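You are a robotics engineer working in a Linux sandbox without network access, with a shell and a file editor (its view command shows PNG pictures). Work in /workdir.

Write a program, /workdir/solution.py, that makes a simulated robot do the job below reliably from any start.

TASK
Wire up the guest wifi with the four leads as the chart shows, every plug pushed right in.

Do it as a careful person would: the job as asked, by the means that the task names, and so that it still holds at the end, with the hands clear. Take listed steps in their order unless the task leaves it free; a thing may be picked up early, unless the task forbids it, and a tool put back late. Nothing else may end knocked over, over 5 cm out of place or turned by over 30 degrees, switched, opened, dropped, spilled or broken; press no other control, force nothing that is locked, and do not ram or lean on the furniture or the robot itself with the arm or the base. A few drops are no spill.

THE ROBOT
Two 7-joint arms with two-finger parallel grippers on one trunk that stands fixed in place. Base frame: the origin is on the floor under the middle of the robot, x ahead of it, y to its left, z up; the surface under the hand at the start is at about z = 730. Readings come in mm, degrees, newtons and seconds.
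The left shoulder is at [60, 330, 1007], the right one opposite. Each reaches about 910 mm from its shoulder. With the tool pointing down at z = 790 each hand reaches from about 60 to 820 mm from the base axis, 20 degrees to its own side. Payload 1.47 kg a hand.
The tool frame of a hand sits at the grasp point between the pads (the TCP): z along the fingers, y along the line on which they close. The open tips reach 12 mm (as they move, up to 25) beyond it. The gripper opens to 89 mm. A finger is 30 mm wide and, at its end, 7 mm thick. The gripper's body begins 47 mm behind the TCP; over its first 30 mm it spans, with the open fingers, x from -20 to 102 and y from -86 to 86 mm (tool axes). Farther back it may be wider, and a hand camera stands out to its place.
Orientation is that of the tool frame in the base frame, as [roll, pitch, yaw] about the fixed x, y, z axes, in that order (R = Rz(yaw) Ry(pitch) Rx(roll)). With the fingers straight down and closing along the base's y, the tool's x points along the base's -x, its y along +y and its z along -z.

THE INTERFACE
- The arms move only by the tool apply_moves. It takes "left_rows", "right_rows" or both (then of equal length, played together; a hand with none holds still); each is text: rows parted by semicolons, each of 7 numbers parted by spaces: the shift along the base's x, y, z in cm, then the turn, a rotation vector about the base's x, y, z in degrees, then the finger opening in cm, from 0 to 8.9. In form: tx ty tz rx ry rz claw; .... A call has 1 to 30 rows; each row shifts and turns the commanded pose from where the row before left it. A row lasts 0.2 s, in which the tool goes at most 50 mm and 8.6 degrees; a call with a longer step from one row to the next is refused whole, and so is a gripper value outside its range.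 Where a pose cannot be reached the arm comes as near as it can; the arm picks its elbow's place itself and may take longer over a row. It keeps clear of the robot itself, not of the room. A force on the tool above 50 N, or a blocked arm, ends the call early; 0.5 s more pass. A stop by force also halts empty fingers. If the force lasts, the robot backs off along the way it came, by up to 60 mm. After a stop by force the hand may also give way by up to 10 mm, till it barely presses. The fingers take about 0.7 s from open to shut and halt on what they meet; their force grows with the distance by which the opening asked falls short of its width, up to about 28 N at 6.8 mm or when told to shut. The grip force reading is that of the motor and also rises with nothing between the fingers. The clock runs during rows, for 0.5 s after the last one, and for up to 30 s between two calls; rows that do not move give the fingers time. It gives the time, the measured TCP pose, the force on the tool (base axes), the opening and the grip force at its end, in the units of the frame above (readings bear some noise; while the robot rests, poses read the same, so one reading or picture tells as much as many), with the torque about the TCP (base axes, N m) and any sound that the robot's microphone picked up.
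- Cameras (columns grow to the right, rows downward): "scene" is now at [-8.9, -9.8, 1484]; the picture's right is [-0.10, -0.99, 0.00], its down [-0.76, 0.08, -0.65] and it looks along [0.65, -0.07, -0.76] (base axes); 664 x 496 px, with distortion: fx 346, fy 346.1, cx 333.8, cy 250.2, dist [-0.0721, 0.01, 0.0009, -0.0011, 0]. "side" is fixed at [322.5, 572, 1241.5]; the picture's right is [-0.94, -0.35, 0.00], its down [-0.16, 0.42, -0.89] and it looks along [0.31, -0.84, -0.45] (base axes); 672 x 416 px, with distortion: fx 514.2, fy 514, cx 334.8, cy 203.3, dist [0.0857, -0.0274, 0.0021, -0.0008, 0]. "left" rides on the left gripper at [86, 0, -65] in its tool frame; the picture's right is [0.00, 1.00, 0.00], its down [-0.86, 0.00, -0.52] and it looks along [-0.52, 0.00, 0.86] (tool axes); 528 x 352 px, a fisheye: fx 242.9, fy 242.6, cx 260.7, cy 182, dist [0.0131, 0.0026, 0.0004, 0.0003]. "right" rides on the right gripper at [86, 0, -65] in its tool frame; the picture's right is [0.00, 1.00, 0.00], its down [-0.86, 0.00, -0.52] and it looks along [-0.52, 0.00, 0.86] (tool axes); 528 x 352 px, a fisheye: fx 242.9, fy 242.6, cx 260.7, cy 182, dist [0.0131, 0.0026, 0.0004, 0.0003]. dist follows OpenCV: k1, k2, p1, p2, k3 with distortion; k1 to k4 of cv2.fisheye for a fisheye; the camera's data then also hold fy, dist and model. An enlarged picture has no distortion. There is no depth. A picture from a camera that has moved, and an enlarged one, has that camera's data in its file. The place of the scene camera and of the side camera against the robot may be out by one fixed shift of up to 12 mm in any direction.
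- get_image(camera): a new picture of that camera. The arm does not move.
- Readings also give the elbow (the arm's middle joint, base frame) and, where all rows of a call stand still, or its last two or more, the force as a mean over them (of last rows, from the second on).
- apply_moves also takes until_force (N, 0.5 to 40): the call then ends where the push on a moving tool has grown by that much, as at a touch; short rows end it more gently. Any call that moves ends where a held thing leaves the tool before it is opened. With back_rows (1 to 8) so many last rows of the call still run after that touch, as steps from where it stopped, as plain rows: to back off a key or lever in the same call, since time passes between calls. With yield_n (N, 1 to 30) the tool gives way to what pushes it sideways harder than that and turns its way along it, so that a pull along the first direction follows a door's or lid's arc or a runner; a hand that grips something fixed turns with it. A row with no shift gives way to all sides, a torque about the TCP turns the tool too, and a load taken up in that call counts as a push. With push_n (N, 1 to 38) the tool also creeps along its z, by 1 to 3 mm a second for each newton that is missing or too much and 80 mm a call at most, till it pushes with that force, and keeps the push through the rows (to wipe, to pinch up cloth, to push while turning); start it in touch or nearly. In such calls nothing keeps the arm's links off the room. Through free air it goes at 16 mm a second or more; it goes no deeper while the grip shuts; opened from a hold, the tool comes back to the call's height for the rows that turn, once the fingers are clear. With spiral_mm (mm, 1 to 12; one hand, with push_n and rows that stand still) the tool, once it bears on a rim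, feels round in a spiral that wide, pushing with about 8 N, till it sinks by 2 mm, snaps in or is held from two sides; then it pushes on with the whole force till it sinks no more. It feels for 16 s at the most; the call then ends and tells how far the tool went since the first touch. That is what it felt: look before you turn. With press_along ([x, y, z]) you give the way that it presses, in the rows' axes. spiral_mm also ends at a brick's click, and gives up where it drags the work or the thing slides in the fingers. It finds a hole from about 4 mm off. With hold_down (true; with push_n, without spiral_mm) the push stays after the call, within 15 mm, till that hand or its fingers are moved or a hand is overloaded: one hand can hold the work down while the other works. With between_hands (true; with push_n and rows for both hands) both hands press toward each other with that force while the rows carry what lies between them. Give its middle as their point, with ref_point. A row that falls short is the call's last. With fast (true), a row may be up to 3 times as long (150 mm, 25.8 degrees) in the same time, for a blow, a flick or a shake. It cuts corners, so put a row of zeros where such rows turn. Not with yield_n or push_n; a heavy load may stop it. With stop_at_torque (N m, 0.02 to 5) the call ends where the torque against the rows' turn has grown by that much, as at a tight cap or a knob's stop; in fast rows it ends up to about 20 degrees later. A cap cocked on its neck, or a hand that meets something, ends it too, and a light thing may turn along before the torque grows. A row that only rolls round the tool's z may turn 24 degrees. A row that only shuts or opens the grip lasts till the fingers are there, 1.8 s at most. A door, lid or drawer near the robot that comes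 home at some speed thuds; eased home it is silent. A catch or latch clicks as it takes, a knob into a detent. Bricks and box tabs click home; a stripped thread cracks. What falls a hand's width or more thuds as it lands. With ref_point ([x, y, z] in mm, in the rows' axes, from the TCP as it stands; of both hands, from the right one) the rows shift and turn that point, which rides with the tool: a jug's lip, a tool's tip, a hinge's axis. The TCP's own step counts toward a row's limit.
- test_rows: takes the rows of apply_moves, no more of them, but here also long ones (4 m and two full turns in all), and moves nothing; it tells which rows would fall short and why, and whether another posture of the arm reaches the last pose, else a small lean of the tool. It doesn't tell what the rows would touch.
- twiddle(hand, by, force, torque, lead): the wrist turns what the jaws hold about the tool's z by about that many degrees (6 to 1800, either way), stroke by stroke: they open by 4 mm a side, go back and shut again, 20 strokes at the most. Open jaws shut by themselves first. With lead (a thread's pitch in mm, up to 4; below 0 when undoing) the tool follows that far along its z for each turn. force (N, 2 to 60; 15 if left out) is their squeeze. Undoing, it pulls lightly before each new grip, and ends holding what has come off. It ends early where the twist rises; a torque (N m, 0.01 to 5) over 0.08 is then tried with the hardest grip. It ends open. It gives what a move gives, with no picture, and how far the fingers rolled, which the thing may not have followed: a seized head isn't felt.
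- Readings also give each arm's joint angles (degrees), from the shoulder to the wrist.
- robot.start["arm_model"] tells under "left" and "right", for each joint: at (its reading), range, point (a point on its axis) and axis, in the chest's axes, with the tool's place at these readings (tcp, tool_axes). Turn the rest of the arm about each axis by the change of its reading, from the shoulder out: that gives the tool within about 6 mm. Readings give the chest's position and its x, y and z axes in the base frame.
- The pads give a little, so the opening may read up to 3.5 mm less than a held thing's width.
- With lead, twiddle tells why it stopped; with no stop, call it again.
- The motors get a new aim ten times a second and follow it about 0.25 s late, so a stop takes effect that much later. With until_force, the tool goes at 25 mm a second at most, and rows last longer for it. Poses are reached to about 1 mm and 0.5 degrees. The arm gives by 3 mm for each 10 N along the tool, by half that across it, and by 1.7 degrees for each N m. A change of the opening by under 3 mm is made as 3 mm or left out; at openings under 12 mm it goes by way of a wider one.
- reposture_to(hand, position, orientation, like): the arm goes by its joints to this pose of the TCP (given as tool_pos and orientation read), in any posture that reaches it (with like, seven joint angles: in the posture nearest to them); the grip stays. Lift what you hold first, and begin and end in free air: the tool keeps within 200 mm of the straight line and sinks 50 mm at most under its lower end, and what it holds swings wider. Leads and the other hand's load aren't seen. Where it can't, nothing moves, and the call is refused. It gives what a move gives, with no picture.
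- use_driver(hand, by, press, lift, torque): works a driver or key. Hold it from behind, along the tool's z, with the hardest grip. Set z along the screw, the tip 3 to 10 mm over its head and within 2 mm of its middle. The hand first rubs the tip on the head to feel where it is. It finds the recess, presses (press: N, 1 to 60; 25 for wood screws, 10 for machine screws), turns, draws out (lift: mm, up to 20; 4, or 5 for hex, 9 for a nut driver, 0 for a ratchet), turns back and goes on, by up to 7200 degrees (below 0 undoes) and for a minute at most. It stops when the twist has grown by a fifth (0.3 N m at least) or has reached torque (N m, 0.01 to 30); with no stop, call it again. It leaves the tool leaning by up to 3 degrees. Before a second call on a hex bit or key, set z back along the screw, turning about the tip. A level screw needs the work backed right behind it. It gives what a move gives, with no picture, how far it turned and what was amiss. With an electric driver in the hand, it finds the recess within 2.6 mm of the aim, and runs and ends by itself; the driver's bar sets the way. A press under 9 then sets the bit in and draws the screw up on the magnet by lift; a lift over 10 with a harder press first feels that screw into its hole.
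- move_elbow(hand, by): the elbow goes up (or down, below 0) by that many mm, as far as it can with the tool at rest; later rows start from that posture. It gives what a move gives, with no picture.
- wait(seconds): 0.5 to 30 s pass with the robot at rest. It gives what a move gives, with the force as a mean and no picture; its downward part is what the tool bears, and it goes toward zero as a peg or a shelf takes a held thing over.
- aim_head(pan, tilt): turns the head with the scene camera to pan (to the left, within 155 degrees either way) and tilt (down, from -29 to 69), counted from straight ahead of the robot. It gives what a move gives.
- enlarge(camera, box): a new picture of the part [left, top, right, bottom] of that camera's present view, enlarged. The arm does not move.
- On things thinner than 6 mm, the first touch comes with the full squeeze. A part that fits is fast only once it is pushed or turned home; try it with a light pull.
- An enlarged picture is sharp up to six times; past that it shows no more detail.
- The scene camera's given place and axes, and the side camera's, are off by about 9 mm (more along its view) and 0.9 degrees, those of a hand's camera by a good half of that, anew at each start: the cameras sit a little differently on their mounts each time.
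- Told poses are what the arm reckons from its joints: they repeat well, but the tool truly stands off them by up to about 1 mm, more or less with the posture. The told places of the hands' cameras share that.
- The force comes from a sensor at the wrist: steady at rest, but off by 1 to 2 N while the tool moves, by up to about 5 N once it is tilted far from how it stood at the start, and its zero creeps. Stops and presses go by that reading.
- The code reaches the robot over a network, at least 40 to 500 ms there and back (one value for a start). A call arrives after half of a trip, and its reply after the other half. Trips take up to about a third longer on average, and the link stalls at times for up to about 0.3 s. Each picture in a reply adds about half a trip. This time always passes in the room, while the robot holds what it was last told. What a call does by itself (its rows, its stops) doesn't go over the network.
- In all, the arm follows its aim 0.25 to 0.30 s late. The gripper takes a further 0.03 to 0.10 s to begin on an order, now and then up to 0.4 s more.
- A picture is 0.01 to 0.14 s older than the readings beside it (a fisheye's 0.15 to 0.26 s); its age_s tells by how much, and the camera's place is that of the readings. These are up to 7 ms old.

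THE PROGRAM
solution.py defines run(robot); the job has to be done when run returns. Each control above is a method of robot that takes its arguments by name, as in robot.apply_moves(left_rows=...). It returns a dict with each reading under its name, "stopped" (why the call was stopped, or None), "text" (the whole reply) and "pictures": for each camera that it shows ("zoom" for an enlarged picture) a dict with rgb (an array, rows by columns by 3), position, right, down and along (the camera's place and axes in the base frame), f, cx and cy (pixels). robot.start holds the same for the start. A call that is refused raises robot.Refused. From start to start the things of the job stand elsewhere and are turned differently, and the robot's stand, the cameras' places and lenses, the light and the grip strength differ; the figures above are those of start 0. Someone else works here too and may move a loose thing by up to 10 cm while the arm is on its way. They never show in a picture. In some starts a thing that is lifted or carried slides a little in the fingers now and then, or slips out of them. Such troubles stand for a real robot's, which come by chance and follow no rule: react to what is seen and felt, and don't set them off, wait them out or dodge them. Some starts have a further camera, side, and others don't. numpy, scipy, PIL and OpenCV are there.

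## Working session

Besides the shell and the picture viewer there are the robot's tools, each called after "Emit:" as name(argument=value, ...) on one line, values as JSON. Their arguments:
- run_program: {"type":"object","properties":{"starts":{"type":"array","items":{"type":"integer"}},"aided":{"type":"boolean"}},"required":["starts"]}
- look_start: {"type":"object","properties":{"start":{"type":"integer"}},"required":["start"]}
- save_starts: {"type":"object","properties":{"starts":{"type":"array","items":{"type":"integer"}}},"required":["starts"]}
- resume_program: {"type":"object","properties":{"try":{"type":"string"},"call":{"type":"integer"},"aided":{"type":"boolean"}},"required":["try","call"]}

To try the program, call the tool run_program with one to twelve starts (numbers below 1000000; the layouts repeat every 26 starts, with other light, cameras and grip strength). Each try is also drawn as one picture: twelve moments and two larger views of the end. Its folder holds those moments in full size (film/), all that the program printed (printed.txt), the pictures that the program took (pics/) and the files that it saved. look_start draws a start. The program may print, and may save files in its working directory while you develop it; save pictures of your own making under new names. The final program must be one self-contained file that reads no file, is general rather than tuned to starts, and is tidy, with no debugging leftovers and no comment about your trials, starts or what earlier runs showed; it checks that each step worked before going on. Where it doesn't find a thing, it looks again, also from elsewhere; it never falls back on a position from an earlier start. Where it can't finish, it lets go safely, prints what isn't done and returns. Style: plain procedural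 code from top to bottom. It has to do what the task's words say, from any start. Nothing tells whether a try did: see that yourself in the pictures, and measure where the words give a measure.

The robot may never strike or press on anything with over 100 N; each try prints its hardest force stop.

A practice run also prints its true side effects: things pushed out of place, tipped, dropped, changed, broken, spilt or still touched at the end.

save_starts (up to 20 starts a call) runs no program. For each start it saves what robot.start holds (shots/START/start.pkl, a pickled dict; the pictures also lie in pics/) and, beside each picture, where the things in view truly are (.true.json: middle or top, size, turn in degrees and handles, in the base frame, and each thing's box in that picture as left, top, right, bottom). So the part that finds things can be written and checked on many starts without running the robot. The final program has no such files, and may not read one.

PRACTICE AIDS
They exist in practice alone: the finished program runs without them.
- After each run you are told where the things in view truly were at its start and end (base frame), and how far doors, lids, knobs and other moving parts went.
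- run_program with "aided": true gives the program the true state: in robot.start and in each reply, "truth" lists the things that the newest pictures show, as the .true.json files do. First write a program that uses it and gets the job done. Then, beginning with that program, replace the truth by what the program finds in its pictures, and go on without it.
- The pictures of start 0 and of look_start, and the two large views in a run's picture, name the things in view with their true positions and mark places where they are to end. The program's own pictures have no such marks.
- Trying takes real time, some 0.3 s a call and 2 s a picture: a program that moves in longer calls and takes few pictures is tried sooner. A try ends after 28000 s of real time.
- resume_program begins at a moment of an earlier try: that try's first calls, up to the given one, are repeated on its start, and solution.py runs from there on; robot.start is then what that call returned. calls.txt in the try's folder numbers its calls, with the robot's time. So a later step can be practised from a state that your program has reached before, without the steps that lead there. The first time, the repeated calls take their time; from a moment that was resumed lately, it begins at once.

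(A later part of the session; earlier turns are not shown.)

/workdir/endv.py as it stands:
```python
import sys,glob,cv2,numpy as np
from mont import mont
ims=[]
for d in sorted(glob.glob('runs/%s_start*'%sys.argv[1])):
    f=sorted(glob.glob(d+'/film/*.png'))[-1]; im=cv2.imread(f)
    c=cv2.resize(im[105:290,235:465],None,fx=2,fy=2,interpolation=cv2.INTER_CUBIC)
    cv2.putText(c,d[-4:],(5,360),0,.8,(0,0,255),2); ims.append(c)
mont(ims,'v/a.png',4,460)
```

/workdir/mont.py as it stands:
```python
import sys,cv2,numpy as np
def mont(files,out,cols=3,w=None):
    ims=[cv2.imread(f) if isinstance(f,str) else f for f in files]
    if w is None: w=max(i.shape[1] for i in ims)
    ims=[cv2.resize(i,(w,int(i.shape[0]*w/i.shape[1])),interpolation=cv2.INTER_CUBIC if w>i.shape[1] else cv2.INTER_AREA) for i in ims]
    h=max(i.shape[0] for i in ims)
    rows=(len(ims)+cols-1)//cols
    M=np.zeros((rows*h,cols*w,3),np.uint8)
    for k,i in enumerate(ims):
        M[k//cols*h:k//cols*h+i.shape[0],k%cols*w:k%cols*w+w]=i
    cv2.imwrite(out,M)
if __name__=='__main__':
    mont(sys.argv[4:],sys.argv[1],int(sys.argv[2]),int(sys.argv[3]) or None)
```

View /workdir/v/a.png

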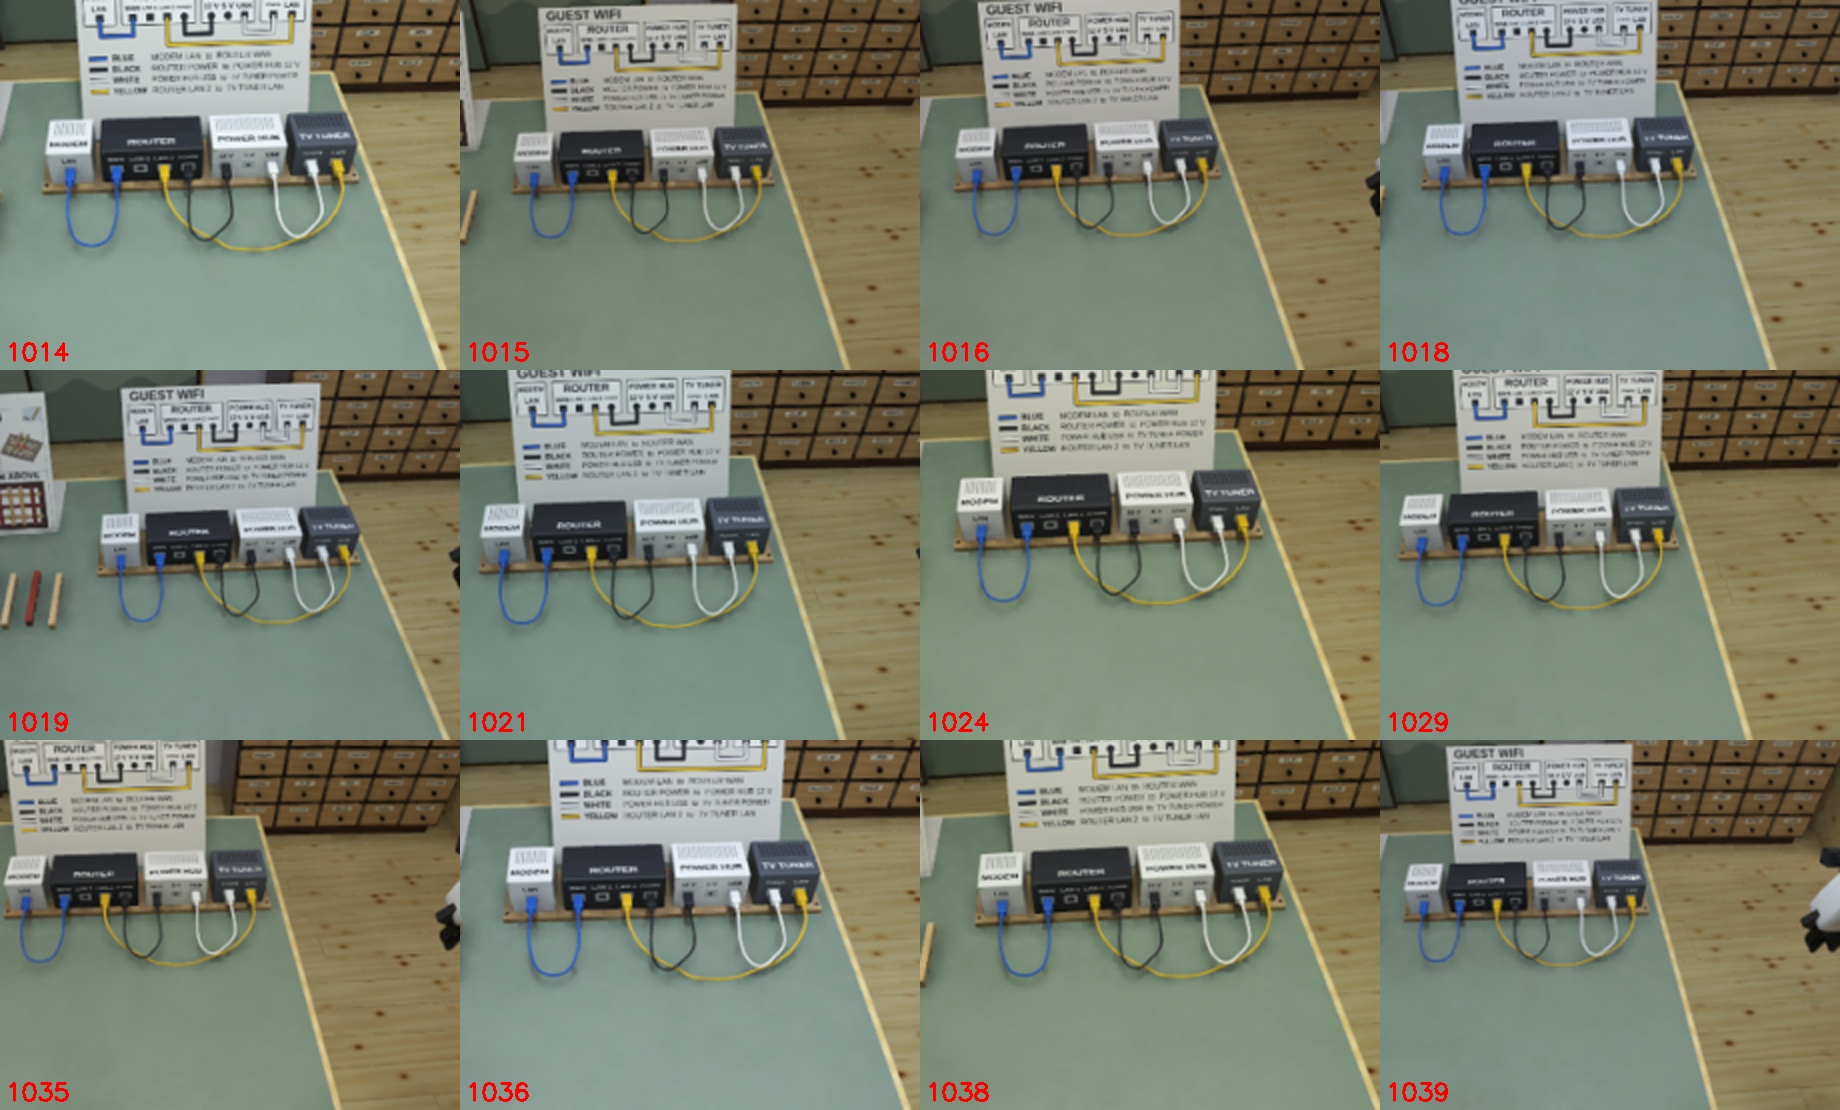

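Emit:
run_program(starts=[52003,52006,52008,52009,52011,52012,52013])

```text
start 52003: the program ran to its end; ended at 1010 s after 493 calls; force stops 0; side effects: none; picture: runs/025_start52003/film.png
truly, at the start (base frame, mm): blue lead middle [518.0, 39.0, 733.0]; blue network plug middle [557.0, 187.0, 737.0], turned -15.0 degrees; blue network plug middle [475.0, -108.0, 737.0], turned 164.0 degrees; black lead middle [510.0, -62.0, 735.0]; black round plug middle [480.0, 81.0, 737.0], turned 16.0 degrees; black round plug middle [517.0, -208.0, 737.0], turned 180.0 degrees; white lead middle [575.0, -84.0, 733.0]; white usb plug middle [573.0, 62.0, 737.0], turned 0.0 degrees; white small usb plug middle [573.0, -229.0, 737.0], turned 180.0 degrees; yellow lead middle [610.0, -70.0, 733.0]; yellow network plug middle [622.0, 163.0, 737.0], turned -3.0 degrees; yellow network plug middle [594.0, -303.0, 737.0], turned 177.0 degrees; short pale slat middle [590.0, 311.0, 740.0], turned -1.0 degrees; short red slat middle [600.0, 357.0, 740.0], turned 0.0 degrees; short pale slat middle [595.0, 403.0, 740.0], turned 1.0 degrees
truly, at the end (base frame, mm): blue lead middle [568.0, 143.0, 765.0]; blue network plug middle [653.0, 182.0, 776.0], turned -90.0 degrees; blue network plug middle [653.0, 105.0, 776.0], turned -90.0 degrees; black lead middle [571.0, -43.0, 766.0]; black round plug middle [651.0, -15.0, 776.0], turned -90.0 degrees; black round plug middle [651.0, -78.0, 776.0], turned -90.0 degrees; white lead middle [571.0, -187.0, 766.0]; white usb plug middle [650.0, -156.0, 776.0], turned -90.0 degrees; white small usb plug middle [649.0, -224.0, 776.0], turned -90.0 degrees; yellow lead middle [556.0, -121.0, 751.0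]; yellow network plug middle [652.0, 25.0, 776.0], turned -90.0 degrees; yellow network plug middle [652.0, -268.0, 776.0], turned -90.0 degrees; short red slat middle [478.0, 520.0, 740.0], turned -90.0 degrees; short pale slat middle [595.0, 403.0, 740.0], turned 1.0 degrees; short red slat middle [600.0, 357.0, 740.0], turned 0.0 degrees; short pale slat middle [590.0, 311.0, 740.0], turned -1.0 degrees
All four leads are plugged in.

start 52006: the program ran to its end; ended at 767 s after 454 calls; force stops 0; side effects: none; picture: runs/025_start52006/film.png
truly, at the start (base frame, mm): blue lead middle [492.0, 164.0, 733.0]; blue network plug middle [515.0, 316.0, 737.0], turned -8.0 degrees; blue network plug middle [467.0, 13.0, 737.0], turned 171.0 degrees; black lead middle [536.0, 62.0, 733.0]; black round plug middle [526.0, 209.0, 737.0], turned 1.0 degrees; black round plug middle [555.0, -83.0, 737.0], turned -170.0 degrees; white lead middle [608.0, 39.0, 733.0]; white usb plug middle [586.0, 184.0, 737.0], turned 9.0 degrees; white small usb plug middle [627.0, -105.0, 737.0], turned -172.0 degrees; yellow lead middle [617.0, 58.0, 733.0]; yellow network plug middle [580.0, 288.0, 737.0], turned 10.0 degrees; yellow network plug middle [649.0, -174.0, 737.0], turned -171.0 degrees; short pale slat middle [640.0, 411.0, 740.0], turned -1.0 degrees
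truly, at the end (base frame, mm): blue lead middle [618.0, 243.0, 766.0]; blue network plug middle [702.0, 282.0, 776.0], turned -90.0 degrees; blue network plug middle [703.0, 205.0, 776.0], turned -90.0 degrees; black lead middle [620.0, 52.0, 766.0]; black round plug middle [701.0, 85.0, 776.0], turned -90.0 degrees; black round plug middle [701.0, 22.0, 776.0], turned -90.0 degrees; white lead middle [621.0, -87.0, 766.0]; white usb plug middle [700.0, -56.0, 776.0], turned -90.0 degrees; white small usb plug middle [699.0, -124.0, 776.0], turned -90.0 degrees; yellow lead middle [606.0, -21.0, 751.0]; yellow network plug middle [703.0, 125.0, 776.0], turned -90.0 degrees; yellow network plug middle [702.0, -168.0, 776.0], turned -90.0 degrees; short pale slat middle [640.0, 411.0, 740.0], turned -1.0 degrees; short red slat middle [650.0, 457.0, 740.0], turned 0.0 degrees; short pale slat middle [645.0, 503.0, 740.0], turned 1.0 degrees; short red slat middle [528.0, 620.0, 740.0], turned -90.0 degrees
All four leads are plugged in.

start 52008: the program ran to its end; ended at 915 s after 443 calls; force stops 0; side effects: none; picture: runs/025_start52008/film.png
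truly, at the start (base frame, mm): blue lead middle [475.0, 29.0, 733.0]; blue network plug middle [449.0, 180.0, 737.0], turned 9.0 degrees; blue network plug middle [498.0, -123.0, 737.0], turned -171.0 degrees; black lead middle [548.0, -61.0, 735.0]; black round plug middle [589.0, 78.0, 737.0], turned -26.0 degrees; black round plug middle [532.0, -207.0, 737.0], turned 177.0 degrees; white lead middle [554.0, -199.0, 734.0]; white usb plug middle [575.0, -54.0, 737.0], turned -10.0 degrees; white small usb plug middle [531.0, -343.0, 737.0], turned 171.0 degrees; yellow lead middle [560.0, -73.0, 733.0]; yellow network plug middle [531.0, 159.0, 737.0], turned 5.0 degrees; yellow network plug middle [584.0, -305.0, 737.0], turned -173.0 degrees; short pale slat middle [590.0, 261.0, 740.0], turned -1.0 degrees; short red slat middle [600.0, 307.0, 740.0], turned 0.0 degrees; short pale slat middle [595.0, 353.0, 740.0], turned 1.0 degrees
truly, at the end (base frame, mm): blue lead middle [568.0, 92.0, 765.0]; blue network plug middle [653.0, 132.0, 776.0], turned -90.0 degrees; blue network plug middle [653.0, 55.0, 776.0], turned -90.0 degrees; black lead middle [571.0, -93.0, 766.0]; black round plug middle [651.0, -65.0, 776.0], turned -90.0 degrees; black round plug middle [651.0, -128.0, 776.0], turned -90.0 degrees; white lead middle [571.0, -237.0, 766.0]; white usb plug middle [650.0, -206.0, 776.0], turned -90.0 degrees; white small usb plug middle [649.0, -274.0, 776.0], turned -90.0 degrees; yellow lead middle [556.0, -171.0, 751.0]; yellow network plug middle [652.0, -25.0, 776.0], turned -90.0 degrees; yellow network plug middle [652.0, -318.0, 776.0], turned -90.0 degrees; short red slat middle [478.0, 470.0, 740.0], turned -90.0 degrees; short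 pale slat middle [595.0, 353.0, 740.0], turned 1.0 degrees; pot stand frame middle [600.0, 490.0, 740.0], turned -90.0 degrees; short red slat middle [600.0, 307.0, 740.0], turned 0.0 degrees
All four leads are plugged in.

start 52009: the program ran to its end; ended at 956 s after 495 calls; force stops 0; side effects: none; picture: runs/025_start52009/film.png
truly, at the start (base frame, mm): blue lead middle [547.0, 87.0, 733.0]; blue network plug middle [597.0, 232.0, 737.0], turned -19.0 degrees; blue network plug middle [495.0, -57.0, 737.0], turned 161.0 degrees; black lead middle [543.0, -107.0, 733.0]; black round plug middle [575.0, 36.0, 737.0], turned -13.0 degrees; black round plug middle [508.0, -250.0, 737.0], turned 167.0 degrees; white lead middle [608.0, -161.0, 733.0]; white usb plug middle [613.0, -14.0, 737.0], turned -3.0 degrees; white small usb plug middle [600.0, -306.0, 737.0], turned 177.0 degrees; yellow lead middle [659.0, -61.0, 733.0]; yellow network plug middle [640.0, 171.0, 737.0], turned 4.0 degrees; yellow network plug middle [675.0, -294.0, 737.0], turned -176.0 degrees
truly, at the end (base frame, mm): blue lead middle [618.0, 142.0, 765.0]; blue network plug middle [703.0, 182.0, 776.0], turned -90.0 degrees; blue network plug middle [703.0, 105.0, 776.0], turned -90.0 degrees; black lead middle [621.0, -43.0, 766.0]; black round plug middle [701.0, -15.0, 776.0], turned -90.0 degrees; black round plug middle [701.0, -78.0, 776.0], turned -90.0 degrees; white lead middle [621.0, -187.0, 766.0]; white usb plug middle [700.0, -156.0, 776.0], turned -90.0 degrees; white small usb plug middle [699.0, -224.0, 776.0], turned -90.0 degrees; yellow lead middle [606.0, -122.0, 751.0]; yellow network plug middle [702.0, 25.0, 776.0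], turned -90.0 degrees; yellow network plug middle [702.0, -268.0, 776.0], turned -90.0 degrees; short red slat middle [528.0, 520.0, 740.0], turned -90.0 degrees; short pale slat middle [645.0, 403.0, 740.0], turned 1.0 degrees; short red slat middle [650.0, 357.0, 740.0], turned 0.0 degrees; short pale slat middle [640.0, 311.0, 740.0], turned -1.0 degrees
All four leads are plugged in.

start 52011: the program ran to its end; ended at 845 s after 472 calls; force stops 0; side effects: none; picture: runs/025_start52011/film.png
truly, at the start (base frame, mm): blue lead middle [525.0, -45.0, 733.0]; blue network plug middle [544.0, 107.0, 737.0], turned -8.0 degrees; blue network plug middle [504.0, -197.0, 737.0], turned 172.0 degrees; black lead middle [581.0, -111.0, 733.0]; black round plug middle [593.0, 35.0, 737.0], turned -5.0 degrees; black round plug middle [566.0, -257.0, 737.0], turned 175.0 degrees; white lead middle [597.0, -180.0, 733.0]; white usb plug middle [615.0, -35.0, 737.0], turned -7.0 degrees; white small usb plug middle [577.0, -324.0, 737.0], turned 173.0 degrees; yellow lead middle [666.0, -85.0, 733.0]; yellow network plug middle [666.0, 148.0, 737.0], turned -1.0 degrees; yellow network plug middle [662.0, -319.0, 737.0], turned 180.0 degrees; short pale slat middle [640.0, 211.0, 740.0], turned -1.0 degrees
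truly, at the end (base frame, mm): blue lead middle [618.0, 42.0, 765.0]; blue network plug middle [702.0, 82.0, 776.0], turned -90.0 degrees; blue network plug middle [702.0, 4.0, 776.0], turned -90.0 degrees; black lead middle [621.0, -143.0, 766.0]; black round plug middle [701.0, -115.0, 776.0], turned -90.0 degrees; black round plug middle [701.0, -178.0, 776.0], turned -90.0 degrees; white lead middle [621.0, -289.0, 766.0]; white usb plug middle [700.0, -256.0, 776.0], turned -90.0 degrees; white small usb plug middle [699.0, -325.0, 776.0], turned -88.0 degrees; yellow lead middle [606.0, -221.0, 751.0]; yellow network plug middle [702.0, -76.0, 776.0], turned -89.0 degrees; yellow network plug middle [702.0, -368.0, 776.0], turned -90.0 degrees; short red slat middle [528.0, 420.0, 740.0], turned -90.0 degrees; pot stand frame middle [650.0, 440.0, 740.0], turned -90.0 degrees; short pale slat middle [645.0, 303.0, 740.0], turned 1.0 degrees; short red slat middle [650.0, 257.0, 740.0], turned 0.0 degrees
All four leads are plugged in.

start 52012: the program ran to its end; ended at 831 s after 460 calls; force stops 0; side effects: none; picture: runs/025_start52012/film.png
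truly, at the start (base frame, mm): blue lead middle [513.0, -31.0, 733.0]; blue network plug middle [509.0, 122.0, 737.0], turned 1.0 degrees; blue network plug middle [513.0, -185.0, 737.0], turned -179.0 degrees; black lead middle [540.0, 44.0, 735.0]; black round plug middle [581.0, 185.0, 737.0], turned -17.0 degrees; black round plug middle [495.0, -96.0, 737.0], turned 162.0 degrees; white lead middle [621.0, -92.0, 733.0]; white usb plug middle [627.0, 54.0, 737.0], turned -3.0 degrees; white small usb plug middle [613.0, -237.0, 737.0], turned 177.0 degrees; yellow lead middle [647.0, 19.0, 733.0]; yellow network plug middle [622.0, 251.0, 737.0], turned 6.0 degrees; yellow network plug middle [668.0, -214.0, 737.0], turned -174.0 degrees; short pale slat middle [640.0, 361.0, 740.0], turned -1.0 degrees
truly, at the end (base frame, mm): blue lead middle [619.0, 193.0, 762.0]; blue network plug middle [703.0, 232.0, 776.0], turned -90.0 degrees; blue network plug middle [703.0, 155.0, 776.0], turned -90.0 degrees; black lead middle [620.0, 2.0, 766.0]; black round plug middle [701.0, 35.0, 776.0], turned -90.0 degrees; black round plug middle [701.0, -28.0, 776.0], turned -90.0 degrees; white lead middle [621.0, -137.0, 763.0]; white usb plug middle [700.0, -106.0, 775.0], turned -90.0 degrees; white small usb plug middle [699.0, -174.0, 776.0], turned -90.0 degrees; yellow lead middle [606.0, -71.0, 751.0]; yellow network plug middle [702.0, 75.0, 776.0], turned -90.0 degrees; yellow network plug middle [702.0, -218.0, 776.0], turned -90.0 degrees; short red slat middle [528.0, 570.0, 740.0], turned -90.0 degrees; short pale slat middle [640.0, 361.0, 740.0], turned -1.0 degrees; short red slat middle [650.0, 407.0, 740.0], turned 0.0 degrees; short pale slat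 middle [645.0, 453.0, 740.0], turned 1.0 degrees
All four leads are plugged in.

start 52013: the program ran to its end; ended at 807 s after 468 calls; force stops 0; side effects: none; picture: runs/025_start52013/film.png
truly, at the start (base frame, mm): blue lead middle [472.0, -8.0, 733.0]; blue network plug middle [474.0, 145.0, 737.0], turned -1.0 degrees; blue network plug middle [467.0, -162.0, 737.0], turned 179.0 degrees; black lead middle [572.0, -65.0, 733.0]; black round plug middle [569.0, 81.0, 737.0], turned 1.0 degrees; black round plug middle [572.0, -212.0, 737.0], turned -179.0 degrees; white lead middle [614.0, -161.0, 733.0]; white usb plug middle [617.0, -15.0, 737.0], turned 1.0 degrees; white small usb plug middle [601.0, -306.0, 737.0], turned 175.0 degrees; yellow lead middle [632.0, -21.0, 733.0]; yellow network plug middle [606.0, 211.0, 737.0], turned 6.0 degrees; yellow network plug middle [654.0, -253.0, 737.0], turned -174.0 degrees
truly, at the end (base frame, mm): blue lead middle [618.0, 142.0, 765.0]; blue network plug middle [703.0, 182.0, 776.0], turned -90.0 degrees; blue network plug middle [702.0, 105.0, 776.0], turned -90.0 degrees; black lead middle [621.0, -43.0, 766.0]; black round plug middle [701.0, -15.0, 776.0], turned -90.0 degrees; black round plug middle [701.0, -78.0, 776.0], turned -90.0 degrees; white lead middle [621.0, -187.0, 766.0]; white usb plug middle [700.0, -156.0, 776.0], turned -90.0 degrees; white small usb plug middle [699.0, -224.0, 776.0], turned -90.0 degrees; yellow lead middle [606.0, -121.0, 751.0]; yellow network plug middle [702.0, 25.0, 776.0], turned -90.0 degrees; yellow network plug middle [702.0, -268.0, 776.0], turned -90.0 degrees; short red slat middle [528.0, 520.0, 740.0], turned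 -90.0 degrees; short pale slat middle [645.0, 403.0, 740.0], turned 1.0 degrees; short red slat middle [650.0, 357.0, 740.0], turned 0.0 degrees; short pale slat middle [640.0, 311.0, 740.0], turned -1.0 degrees
All four leads are plugged in.
```

Emit:
run_program(starts=[780014,780016,780017,780018,780019,780020,780023])

```text
start 780014: the program ran to its end; ended at 923 s after 448 calls; force stops 0; side effects: none; picture: runs/026_start780014/film.png
truly, at the start (base frame, mm): blue lead middle [434.0, -21.0, 733.0]; blue network plug middle [445.0, 132.0, 737.0], turned -5.0 degrees; blue network plug middle [419.0, -174.0, 737.0], turned 175.0 degrees; black lead middle [515.0, -54.0, 733.0]; black round plug middle [553.0, 88.0, 737.0], turned -16.0 degrees; black round plug middle [473.0, -195.0, 737.0], turned 164.0 degrees; white lead middle [528.0, -167.0, 733.0]; white usb plug middle [545.0, -21.0, 737.0], turned -7.0 degrees; white small usb plug middle [508.0, -311.0, 737.0], turned 173.0 degrees; yellow lead middle [607.0, -68.0, 733.0]; yellow network plug middle [615.0, 165.0, 737.0], turned -2.0 degrees; yellow network plug middle [596.0, -301.0, 737.0], turned 178.0 degrees; short pale slat middle [590.0, 261.0, 740.0], turned -1.0 degrees
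truly, at the end (base frame, mm): blue lead middle [568.0, 93.0, 765.0]; blue network plug middle [653.0, 132.0, 776.0], turned -90.0 degrees; blue network plug middle [652.0, 55.0, 776.0], turned -90.0 degrees; black lead middle [571.0, -93.0, 766.0]; black round plug middle [651.0, -65.0, 776.0], turned -90.0 degrees; black round plug middle [651.0, -128.0, 776.0], turned -90.0 degrees; white lead middle [571.0, -237.0, 766.0]; white usb plug middle [650.0, -206.0, 776.0], turned -90.0 degrees; white small usb plug middle [649.0, -274.0, 776.0], turned -90.0 degrees; yellow lead middle [556.0, -171.0, 751.0]; yellow network plug middle [652.0, -25.0, 776.0], turned -90.0 degrees; yellow network plug middle [652.0, -318.0, 776.0], turned -90.0 degrees; short red slat middle [478.0, 470.0, 740.0], turned -90.0 degrees; short pale slat middle [595.0, 353.0, 740.0], turned 1.0 degrees; pot stand frame middle [600.0, 490.0, 740.0], turned -90.0 degrees; short red slat middle [600.0, 307.0, 740.0], turned 0.0 degrees
All four leads are plugged in.

start 780016: the program ran to its end; ended at 886 s after 470 calls; force stops 0; side effects: none; picture: runs/026_start780016/film.png
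truly, at the start (base frame, mm): blue lead middle [498.0, 28.0, 733.0]; blue network plug middle [500.0, 182.0, 737.0], turned -1.0 degrees; blue network plug middle [493.0, -125.0, 737.0], turned 179.0 degrees; black lead middle [528.0, -53.0, 733.0]; black round plug middle [548.0, 92.0, 737.0], turned -8.0 degrees; black round plug middle [505.0, -198.0, 737.0], turned 172.0 degrees; white lead middle [608.0, -41.0, 733.0]; white usb plug middle [613.0, 105.0, 737.0], turned -3.0 degrees; white small usb plug middle [601.0, -186.0, 737.0], turned 177.0 degrees; yellow lead middle [635.0, 70.0, 733.0]; yellow network plug middle [608.0, 302.0, 737.0], turned 6.0 degrees; yellow network plug middle [659.0, -162.0, 737.0], turned -174.0 degrees
truly, at the end (base frame, mm): blue lead middle [618.0, 192.0, 765.0]; blue network plug middle [703.0, 232.0, 776.0], turned -90.0 degrees; blue network plug middle [703.0, 155.0, 776.0], turned -90.0 degrees; black lead middle [620.0, 2.0, 766.0]; black round plug middle [701.0, 35.0, 776.0], turned -90.0 degrees; black round plug middle [701.0, -28.0, 776.0], turned -90.0 degrees; white lead middle [621.0, -137.0, 766.0]; white usb plug middle [700.0, -106.0, 776.0], turned -90.0 degrees; white small usb plug middle [699.0, -174.0, 776.0], turned -90.0 degrees; yellow lead middle [606.0, -71.0, 751.0]; yellow network plug middle [703.0, 75.0, 776.0], turned -90.0 degrees; yellow network plug middle [702.0, -218.0, 776.0], turned -90.0 degrees; short red slat middle [528.0, 570.0, 740.0], turned -90.0 degrees; short pale slat middle [640.0, 361.0, 740.0], turned -1.0 degrees; short red slat middle [650.0, 407.0, 740.0], turned 0.0 degrees; short pale slat middle [645.0, 453.0, 740.0], turned 1.0 degrees
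All four leads are plugged in.

start 780017: the program ran to its end; ended at 870 s after 511 calls; force stops 0; side effects: none; picture: runs/026_start780017/film.png
truly, at the start (base frame, mm): blue lead middle [466.0, -86.0, 733.0]; blue network plug middle [472.0, 67.0, 737.0], turned -3.0 degrees; blue network plug middle [456.0, -239.0, 737.0], turned 177.0 degrees; black lead middle [509.0, -70.0, 733.0]; black round plug middle [510.0, 76.0, 737.0], turned -1.0 degrees; black round plug middle [505.0, -217.0, 737.0], turned 179.0 degrees; white lead middle [522.0, -232.0, 733.0]; white usb plug middle [551.0, -88.0, 737.0], turned -11.0 degrees; white small usb plug middle [488.0, -373.0, 737.0], turned 167.0 degrees; yellow lead middle [568.0, -152.0, 733.0]; yellow network plug middle [549.0, 80.0, 737.0], turned 7.0 degrees; yellow network plug middle [572.0, -385.0, 737.0], turned -177.0 degrees; short pale slat middle [590.0, 211.0, 740.0], turned -1.0 degrees; short red slat middle [600.0, 257.0, 740.0], turned 0.0 degrees; short pale slat middle [595.0, 303.0, 740.0], turned 1.0 degrees; short red slat middle [478.0, 420.0, 740.0], turned -90.0 degrees
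truly, at the end (base frame, mm): blue lead middle [569.0, 46.0, 765.0]; blue network plug middle [652.0, 82.0, 776.0], turned -90.0 degrees; blue network plug middle [652.0, 4.0, 776.0], turned -90.0 degrees; black lead middle [571.0, -143.0, 766.0]; black round plug middle [651.0, -115.0, 776.0], turned -90.0 degrees; black round plug middle [651.0, -178.0, 776.0], turned -90.0 degrees; white lead middle [571.0, -287.0, 766.0]; white usb plug middle [650.0, -256.0, 776.0], turned -90.0 degrees; white small usb plug middle [649.0, -324.0, 776.0], turned -90.0 degrees; yellow lead middle [556.0, -222.0, 750.0]; yellow network plug middle [652.0, -75.0, 775.0], turned -90.0 degrees; yellow network plug middle [652.0, -368.0, 776.0], turned -90.0 degrees; short red slat middle [478.0, 420.0, 740.0], turned -90.0 degrees; pot stand frame middle [600.0, 440.0, 740.0], turned -90.0 degrees; short pale slat middle [595.0, 303.0, 740.0], turned 1.0 degrees; short red slat middle [600.0, 257.0, 740.0], turned 0.0 degrees
All four leads are plugged in.

start 780018: the program ran to its end; ended at 784 s after 459 calls; force stops 0; side effects: none; picture: runs/026_start780018/film.png
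truly, at the start (base frame, mm): blue lead middle [450.0, 24.0, 733.0]; blue network plug middle [504.0, 167.0, 737.0], turned -21.0 degrees; blue network plug middle [393.0, -119.0, 737.0], turned 159.0 degrees; black lead middle [516.0, -94.0, 733.0]; black round plug middle [523.0, 53.0, 737.0], turned -3.0 degrees; black round plug middle [507.0, -240.0, 737.0], turned 177.0 degrees; white lead middle [583.0, -126.0, 733.0]; white usb plug middle [585.0, 20.0, 737.0], turned -1.0 degrees; white small usb plug middle [572.0, -271.0, 737.0], turned 172.0 degrees; yellow lead middle [557.0, -119.0, 733.0]; yellow network plug middle [568.0, 114.0, 737.0], turned 0.0 degrees; yellow network plug middle [553.0, -350.0, 737.0], turned -169.0 degrees
truly, at the end (base frame, mm): blue lead middle [568.0, 92.0, 765.0]; blue network plug middle [653.0, 132.0, 776.0], turned -90.0 degrees; blue network plug middle [652.0, 55.0, 776.0], turned -90.0 degrees; black lead middle [571.0, -93.0, 766.0]; black round plug middle [651.0, -65.0, 776.0], turned -90.0 degrees; black round plug middle [651.0, -128.0, 776.0], turned -90.0 degrees; white lead middle [571.0, -237.0, 766.0]; white usb plug middle [650.0, -206.0, 776.0], turned -90.0 degrees; white small usb plug middle [649.0, -275.0, 776.0], turned -90.0 degrees; yellow lead middle [556.0, -172.0, 751.0]; yellow network plug middle [652.0, -25.0, 776.0], turned -90.0 degrees; yellow network plug middle [652.0, -318.0, 776.0], turned -90.0 degrees; short red slat middle [478.0, 470.0, 740.0], turned -90.0 degrees; short pale slat middle [595.0, 353.0, 740.0], turned 1.0 degrees; pot stand frame middle [600.0, 490.0, 740.0], turned -90.0 degrees; short red slat middle [600.0, 307.0, 740.0], turned 0.0 degrees
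All four leads are plugged in.

start 780019: the program ran to its end; ended at 869 s after 465 calls; force stops 0; side effects: none; picture: runs/026_start780019/film.png
truly, at the start (base frame, mm): blue lead middle [551.0, 83.0, 733.0]; blue network plug middle [598.0, 229.0, 737.0], turned -18.0 degrees; blue network plug middle [502.0, -62.0, 737.0], turned 162.0 degrees; black lead middle [629.0, 16.0, 733.0]; black round plug middle [622.0, 162.0, 737.0], turned 2.0 degrees; black round plug middle [634.0, -131.0, 737.0], turned -178.0 degrees; white lead middle [579.0, -95.0, 733.0]; white usb plug middle [587.0, 51.0, 737.0], turned -4.0 degrees; white small usb plug middle [568.0, -240.0, 737.0], turned 176.0 degrees; yellow lead middle [660.0, 34.0, 733.0]; yellow network plug middle [672.0, 267.0, 737.0], turned -3.0 degrees; yellow network plug middle [644.0, -199.0, 737.0], turned 177.0 degrees; short pale slat middle [640.0, 361.0, 740.0], turned -1.0 degrees; short red slat middle [650.0, 407.0, 740.0], turned 0.0 degrees; short pale slat middle [645.0, 453.0, 740.0], turned 1.0 degrees
truly, at the end (base frame, mm): blue lead middle [618.0, 193.0, 764.0]; blue network plug middle [703.0, 232.0, 776.0], turned -90.0 degrees; blue network plug middle [702.0, 155.0, 775.0], turned -90.0 degrees; black lead middle [620.0, 3.0, 765.0]; black round plug middle [700.0, 35.0, 775.0], turned -91.0 degrees; black round plug middle [701.0, -28.0, 776.0], turned -90.0 degrees; white lead middle [621.0, -137.0, 766.0]; white usb plug middle [700.0, -106.0, 776.0], turned -90.0 degrees; white small usb plug middle [699.0, -174.0, 776.0], turned -89.0 degrees; yellow lead middle [606.0, -71.0, 751.0]; yellow network plug middle [703.0, 75.0, 776.0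], turned -90.0 degrees; yellow network plug middle [702.0, -218.0, 776.0], turned -90.0 degrees; short red slat middle [528.0, 570.0, 740.0], turned -90.0 degrees; short pale slat middle [640.0, 361.0, 740.0], turned -1.0 degrees; short red slat middle [650.0, 407.0, 740.0], turned 0.0 degrees; short pale slat middle [645.0, 453.0, 740.0], turned 1.0 degrees
All four leads are plugged in.

start 780020: the program ran to its end; ended at 945 s after 506 calls; force stops 0; side effects: none; picture: runs/026_start780020/film.png
truly, at the start (base frame, mm): blue lead middle [445.0, 37.0, 733.0]; blue network plug middle [481.0, 186.0, 737.0], turned -14.0 degrees; blue network plug middle [406.0, -112.0, 737.0], turned 166.0 degrees; black lead middle [583.0, -43.0, 733.0]; black round plug middle [584.0, 104.0, 737.0], turned 2.0 degrees; black round plug middle [578.0, -190.0, 737.0], turned 179.0 degrees; white lead middle [540.0, -112.0, 733.0]; white usb plug middle [569.0, 31.0, 737.0], turned -11.0 degrees; white small usb plug middle [506.0, -253.0, 737.0], turned 167.0 degrees; yellow lead middle [612.0, -24.0, 733.0]; yellow network plug middle [600.0, 210.0, 737.0], turned 2.0 degrees; yellow network plug middle [619.0, -257.0, 737.0], turned -178.0 degrees
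truly, at the end (base frame, mm): blue lead middle [568.0, 143.0, 763.0]; blue network plug middle [652.0, 182.0, 776.0], turned -91.0 degrees; blue network plug middle [652.0, 105.0, 775.0], turned -90.0 degrees; black lead middle [570.0, -43.0, 766.0]; black round plug middle [651.0, -15.0, 776.0], turned -90.0 degrees; black round plug middle [651.0, -78.0, 776.0], turned -90.0 degrees; white lead middle [571.0, -187.0, 766.0]; white usb plug middle [650.0, -156.0, 776.0], turned -90.0 degrees; white small usb plug middle [649.0, -224.0, 776.0], turned -90.0 degrees; yellow lead middle [556.0, -121.0, 751.0]; yellow network plug middle [652.0, 25.0, 776.0], turned -90.0 degrees; yellow network plug middle [652.0, -268.0, 776.0], turned -90.0 degrees; short red slat middle [478.0, 520.0, 740.0], turned -90.0 degrees; short pale slat middle [595.0, 403.0, 740.0], turned 1.0 degrees; short red slat middle [600.0, 357.0, 740.0], turned 0.0 degrees; short pale slat middle [590.0, 311.0, 740.0], turned -1.0 degrees
All four leads are plugged in.

start 780023: the program ran to its end; ended at 765 s after 447 calls; force stops 0; side effects: none; picture: runs/026_start780023/film.png
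truly, at the start (base frame, mm): blue lead middle [436.0, 47.0, 733.0]; blue network plug middle [493.0, 189.0, 737.0], turned -22.0 degrees; blue network plug middle [376.0, -95.0, 737.0], turned 158.0 degrees; black lead middle [496.0, -52.0, 733.0]; black round plug middle [525.0, 92.0, 737.0], turned -12.0 degrees; black round plug middle [465.0, -196.0, 737.0], turned 168.0 degrees; white lead middle [538.0, -141.0, 733.0]; white usb plug middle [545.0, 5.0, 737.0], turned -3.0 degrees; white small usb plug middle [529.0, -286.0, 737.0], turned 177.0 degrees; yellow lead middle [587.0, 8.0, 733.0]; yellow network plug middle [572.0, 241.0, 737.0], turned 3.0 degrees; yellow network plug middle [598.0, -225.0, 737.0], turned -177.0 degrees; short pale slat middle [590.0, 311.0, 740.0], turned -1.0 degrees; short red slat middle [600.0, 357.0, 740.0], turned 0.0 degrees; short pale slat middle [595.0, 403.0, 740.0], turned 1.0 degrees
truly, at the end (base frame, mm): blue lead middle [568.0, 143.0, 765.0]; blue network plug middle [653.0, 182.0, 776.0], turned -90.0 degrees; blue network plug middle [652.0, 105.0, 776.0], turned -90.0 degrees; black lead middle [571.0, -44.0, 763.0]; black round plug middle [650.0, -15.0, 775.0], turned -90.0 degrees; black round plug middle [650.0, -78.0, 776.0], turned -90.0 degrees; white lead middle [571.0, -187.0, 763.0]; white usb plug middle [650.0, -156.0, 775.0], turned -90.0 degrees; white small usb plug middle [649.0, -224.0, 776.0], turned -90.0 degrees; yellow lead middle [556.0, -121.0, 751.0]; yellow network plug middle [652.0, 25.0, 776.0], turned -90.0 degrees; yellow network plug middle [652.0, -268.0, 776.0], turned -90.0 degrees; short red slat middle [478.0, 520.0, 740.0], turned -90.0 degrees; short pale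 slat middle [595.0, 403.0, 740.0], turned 1.0 degrees; short red slat middle [600.0, 357.0, 740.0], turned 0.0 degrees; short pale slat middle [590.0, 311.0, 740.0], turned -1.0 degrees
All four leads are plugged in.
```

```bash
cd /workdir && md5sum solution.py runs/02[456]_start*/solution.py | cut -c1-32 | sort | uniq -c; grep -nE "open\(|pickle|truth|note\(|# dev|TODO|debug|start [0-9]" solution.py; grep -n "print(" solution.py; grep -n "#" solution.py | grep -v -- "-----" | cut -c1-125; cat runs/02[456]_start*/printed.txt | sort | uniq -c; python3 endv.py '02[56]'
```

```text
     27 002bbf6064c14e401b3465f24082c456
1259:            print("The sockets were not found.")
1261:        print("The robot refused a call:", refusal)
1266:    print("Not done: " + ", ".join(missing) if missing else "All four leads are plugged in.")
18:# The boxes on their board: left and right edge along the row, brightness of front and top.
22:# Sockets from left to right: name, kind, place along the row.
27:# The chart: each lead's left and right socket.
30:# Cable lengths from boot to boot.
32:# Metal tips: length, width, height.
234:    world.miss = {hand: np.zeros(2) for hand in SIDE}    # where each hand felt the sockets, against where it saw them
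235:    world.heard = []                                     # sounds since the sockets were last checked
236:    world.seated = set()                                 # sockets whose plugs are in
237:    world.on_side = set()                                # leads whose plugs lie on their sides
238:    world.right_way = Counter()                          # evidence that a lead's left plug fits its left socket
239:    world.tries = Counter()                              # extra cost of what has been tried before
240:    world.cables = {}                                    # where each lead lies
241:    world.crossings = set()                              # pairs of leads of which the first lies on the second
242:    world.views = {}                                     # each camera's data; a hand camera's in its tool's frame
679:# The hand round a plug: half width across the jaws, half width along them, height over the finger tips.
993:# Leads wait in lanes, this far in front of the sockets, so that no finished loop hangs over a loose plug.
     26 All four leads are plugged in.
```

View /workdir/v/a.png

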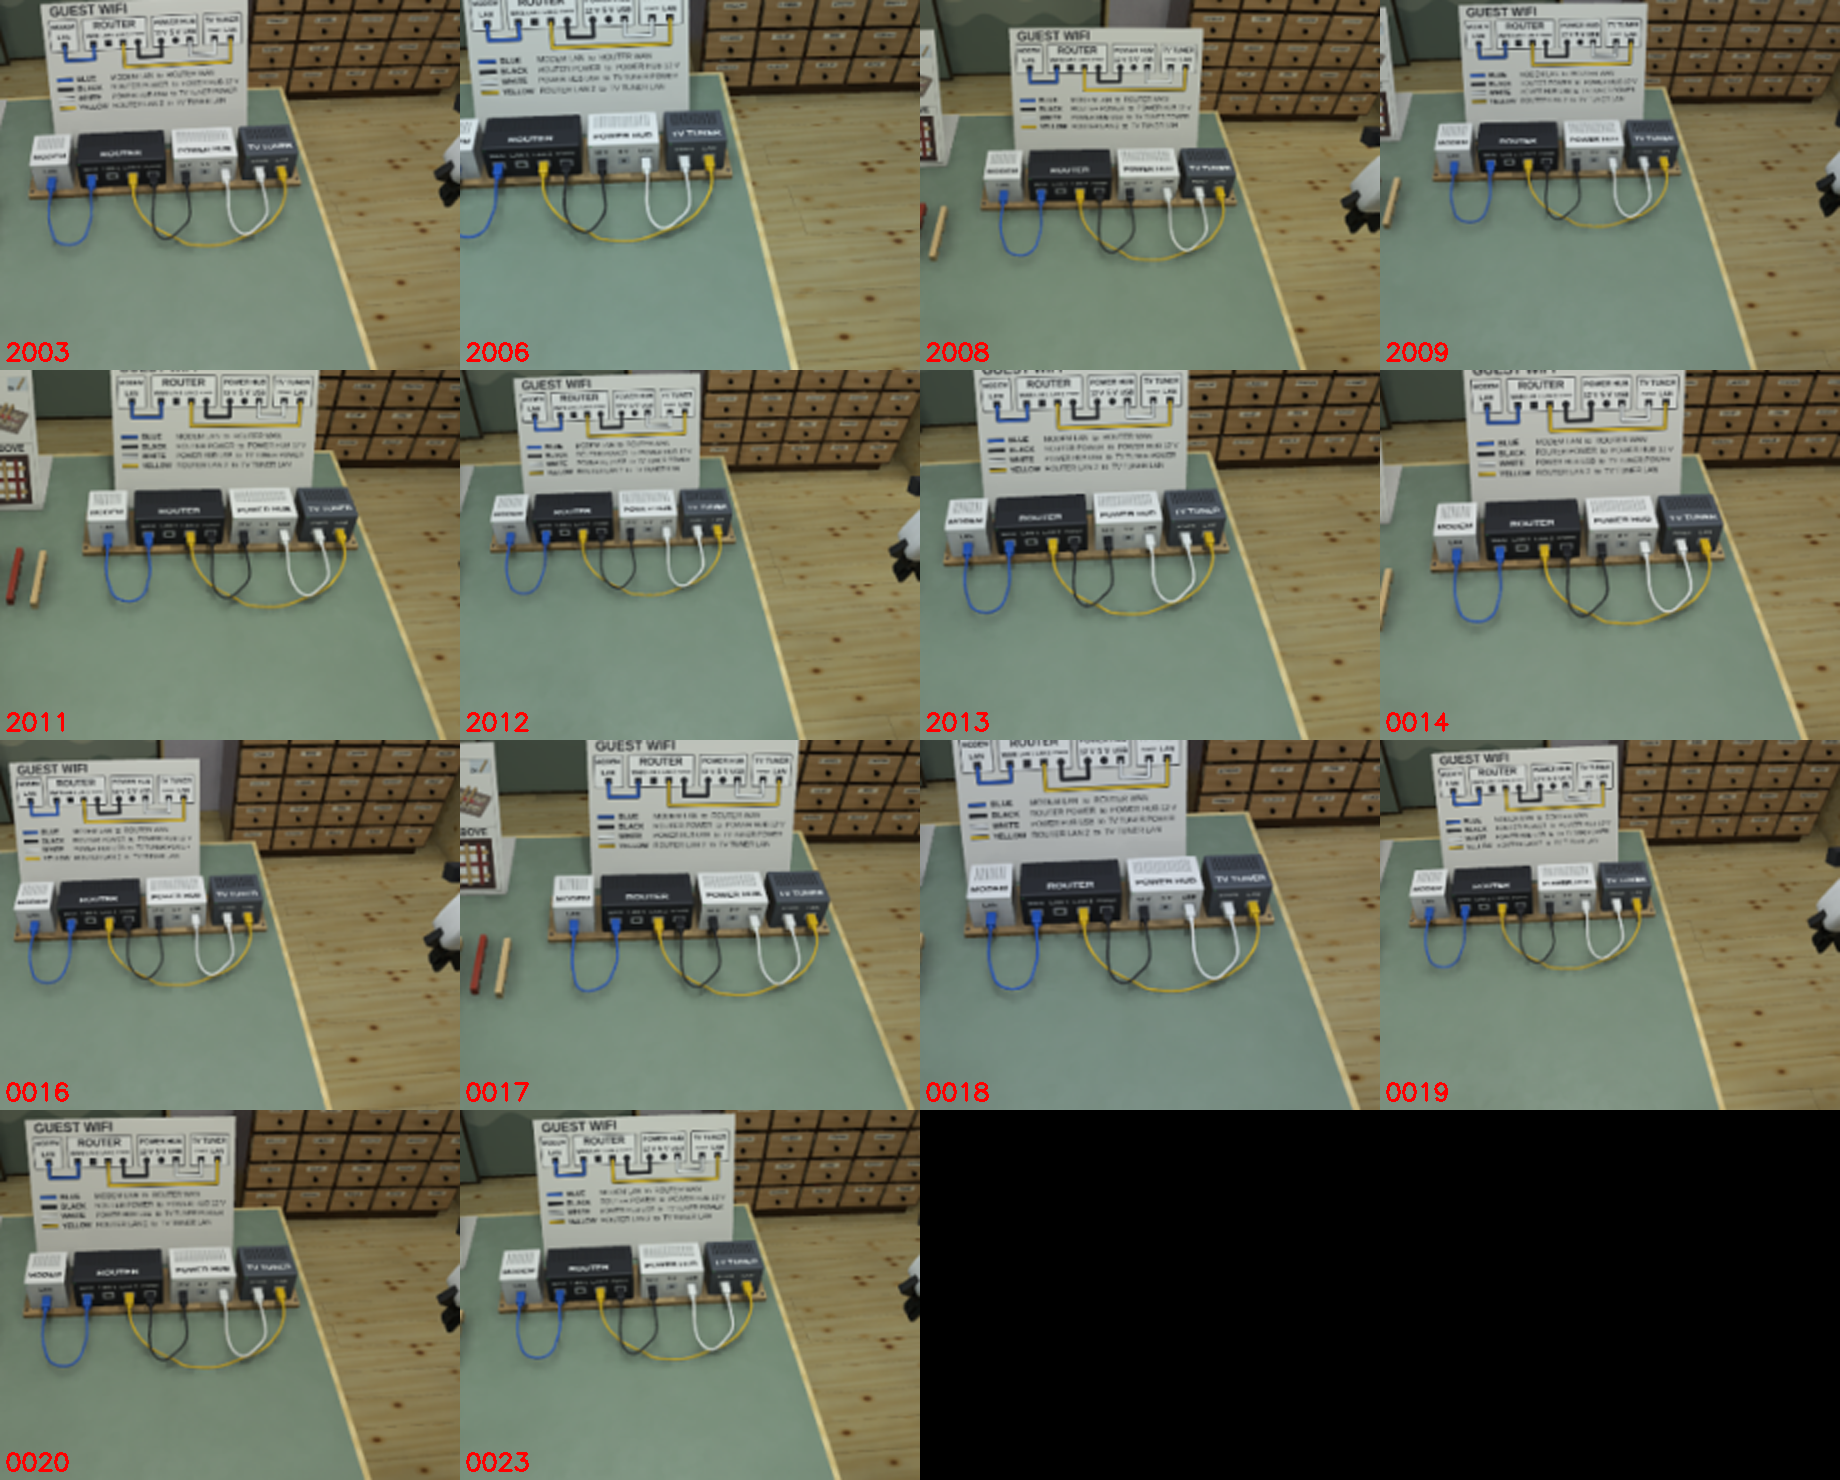

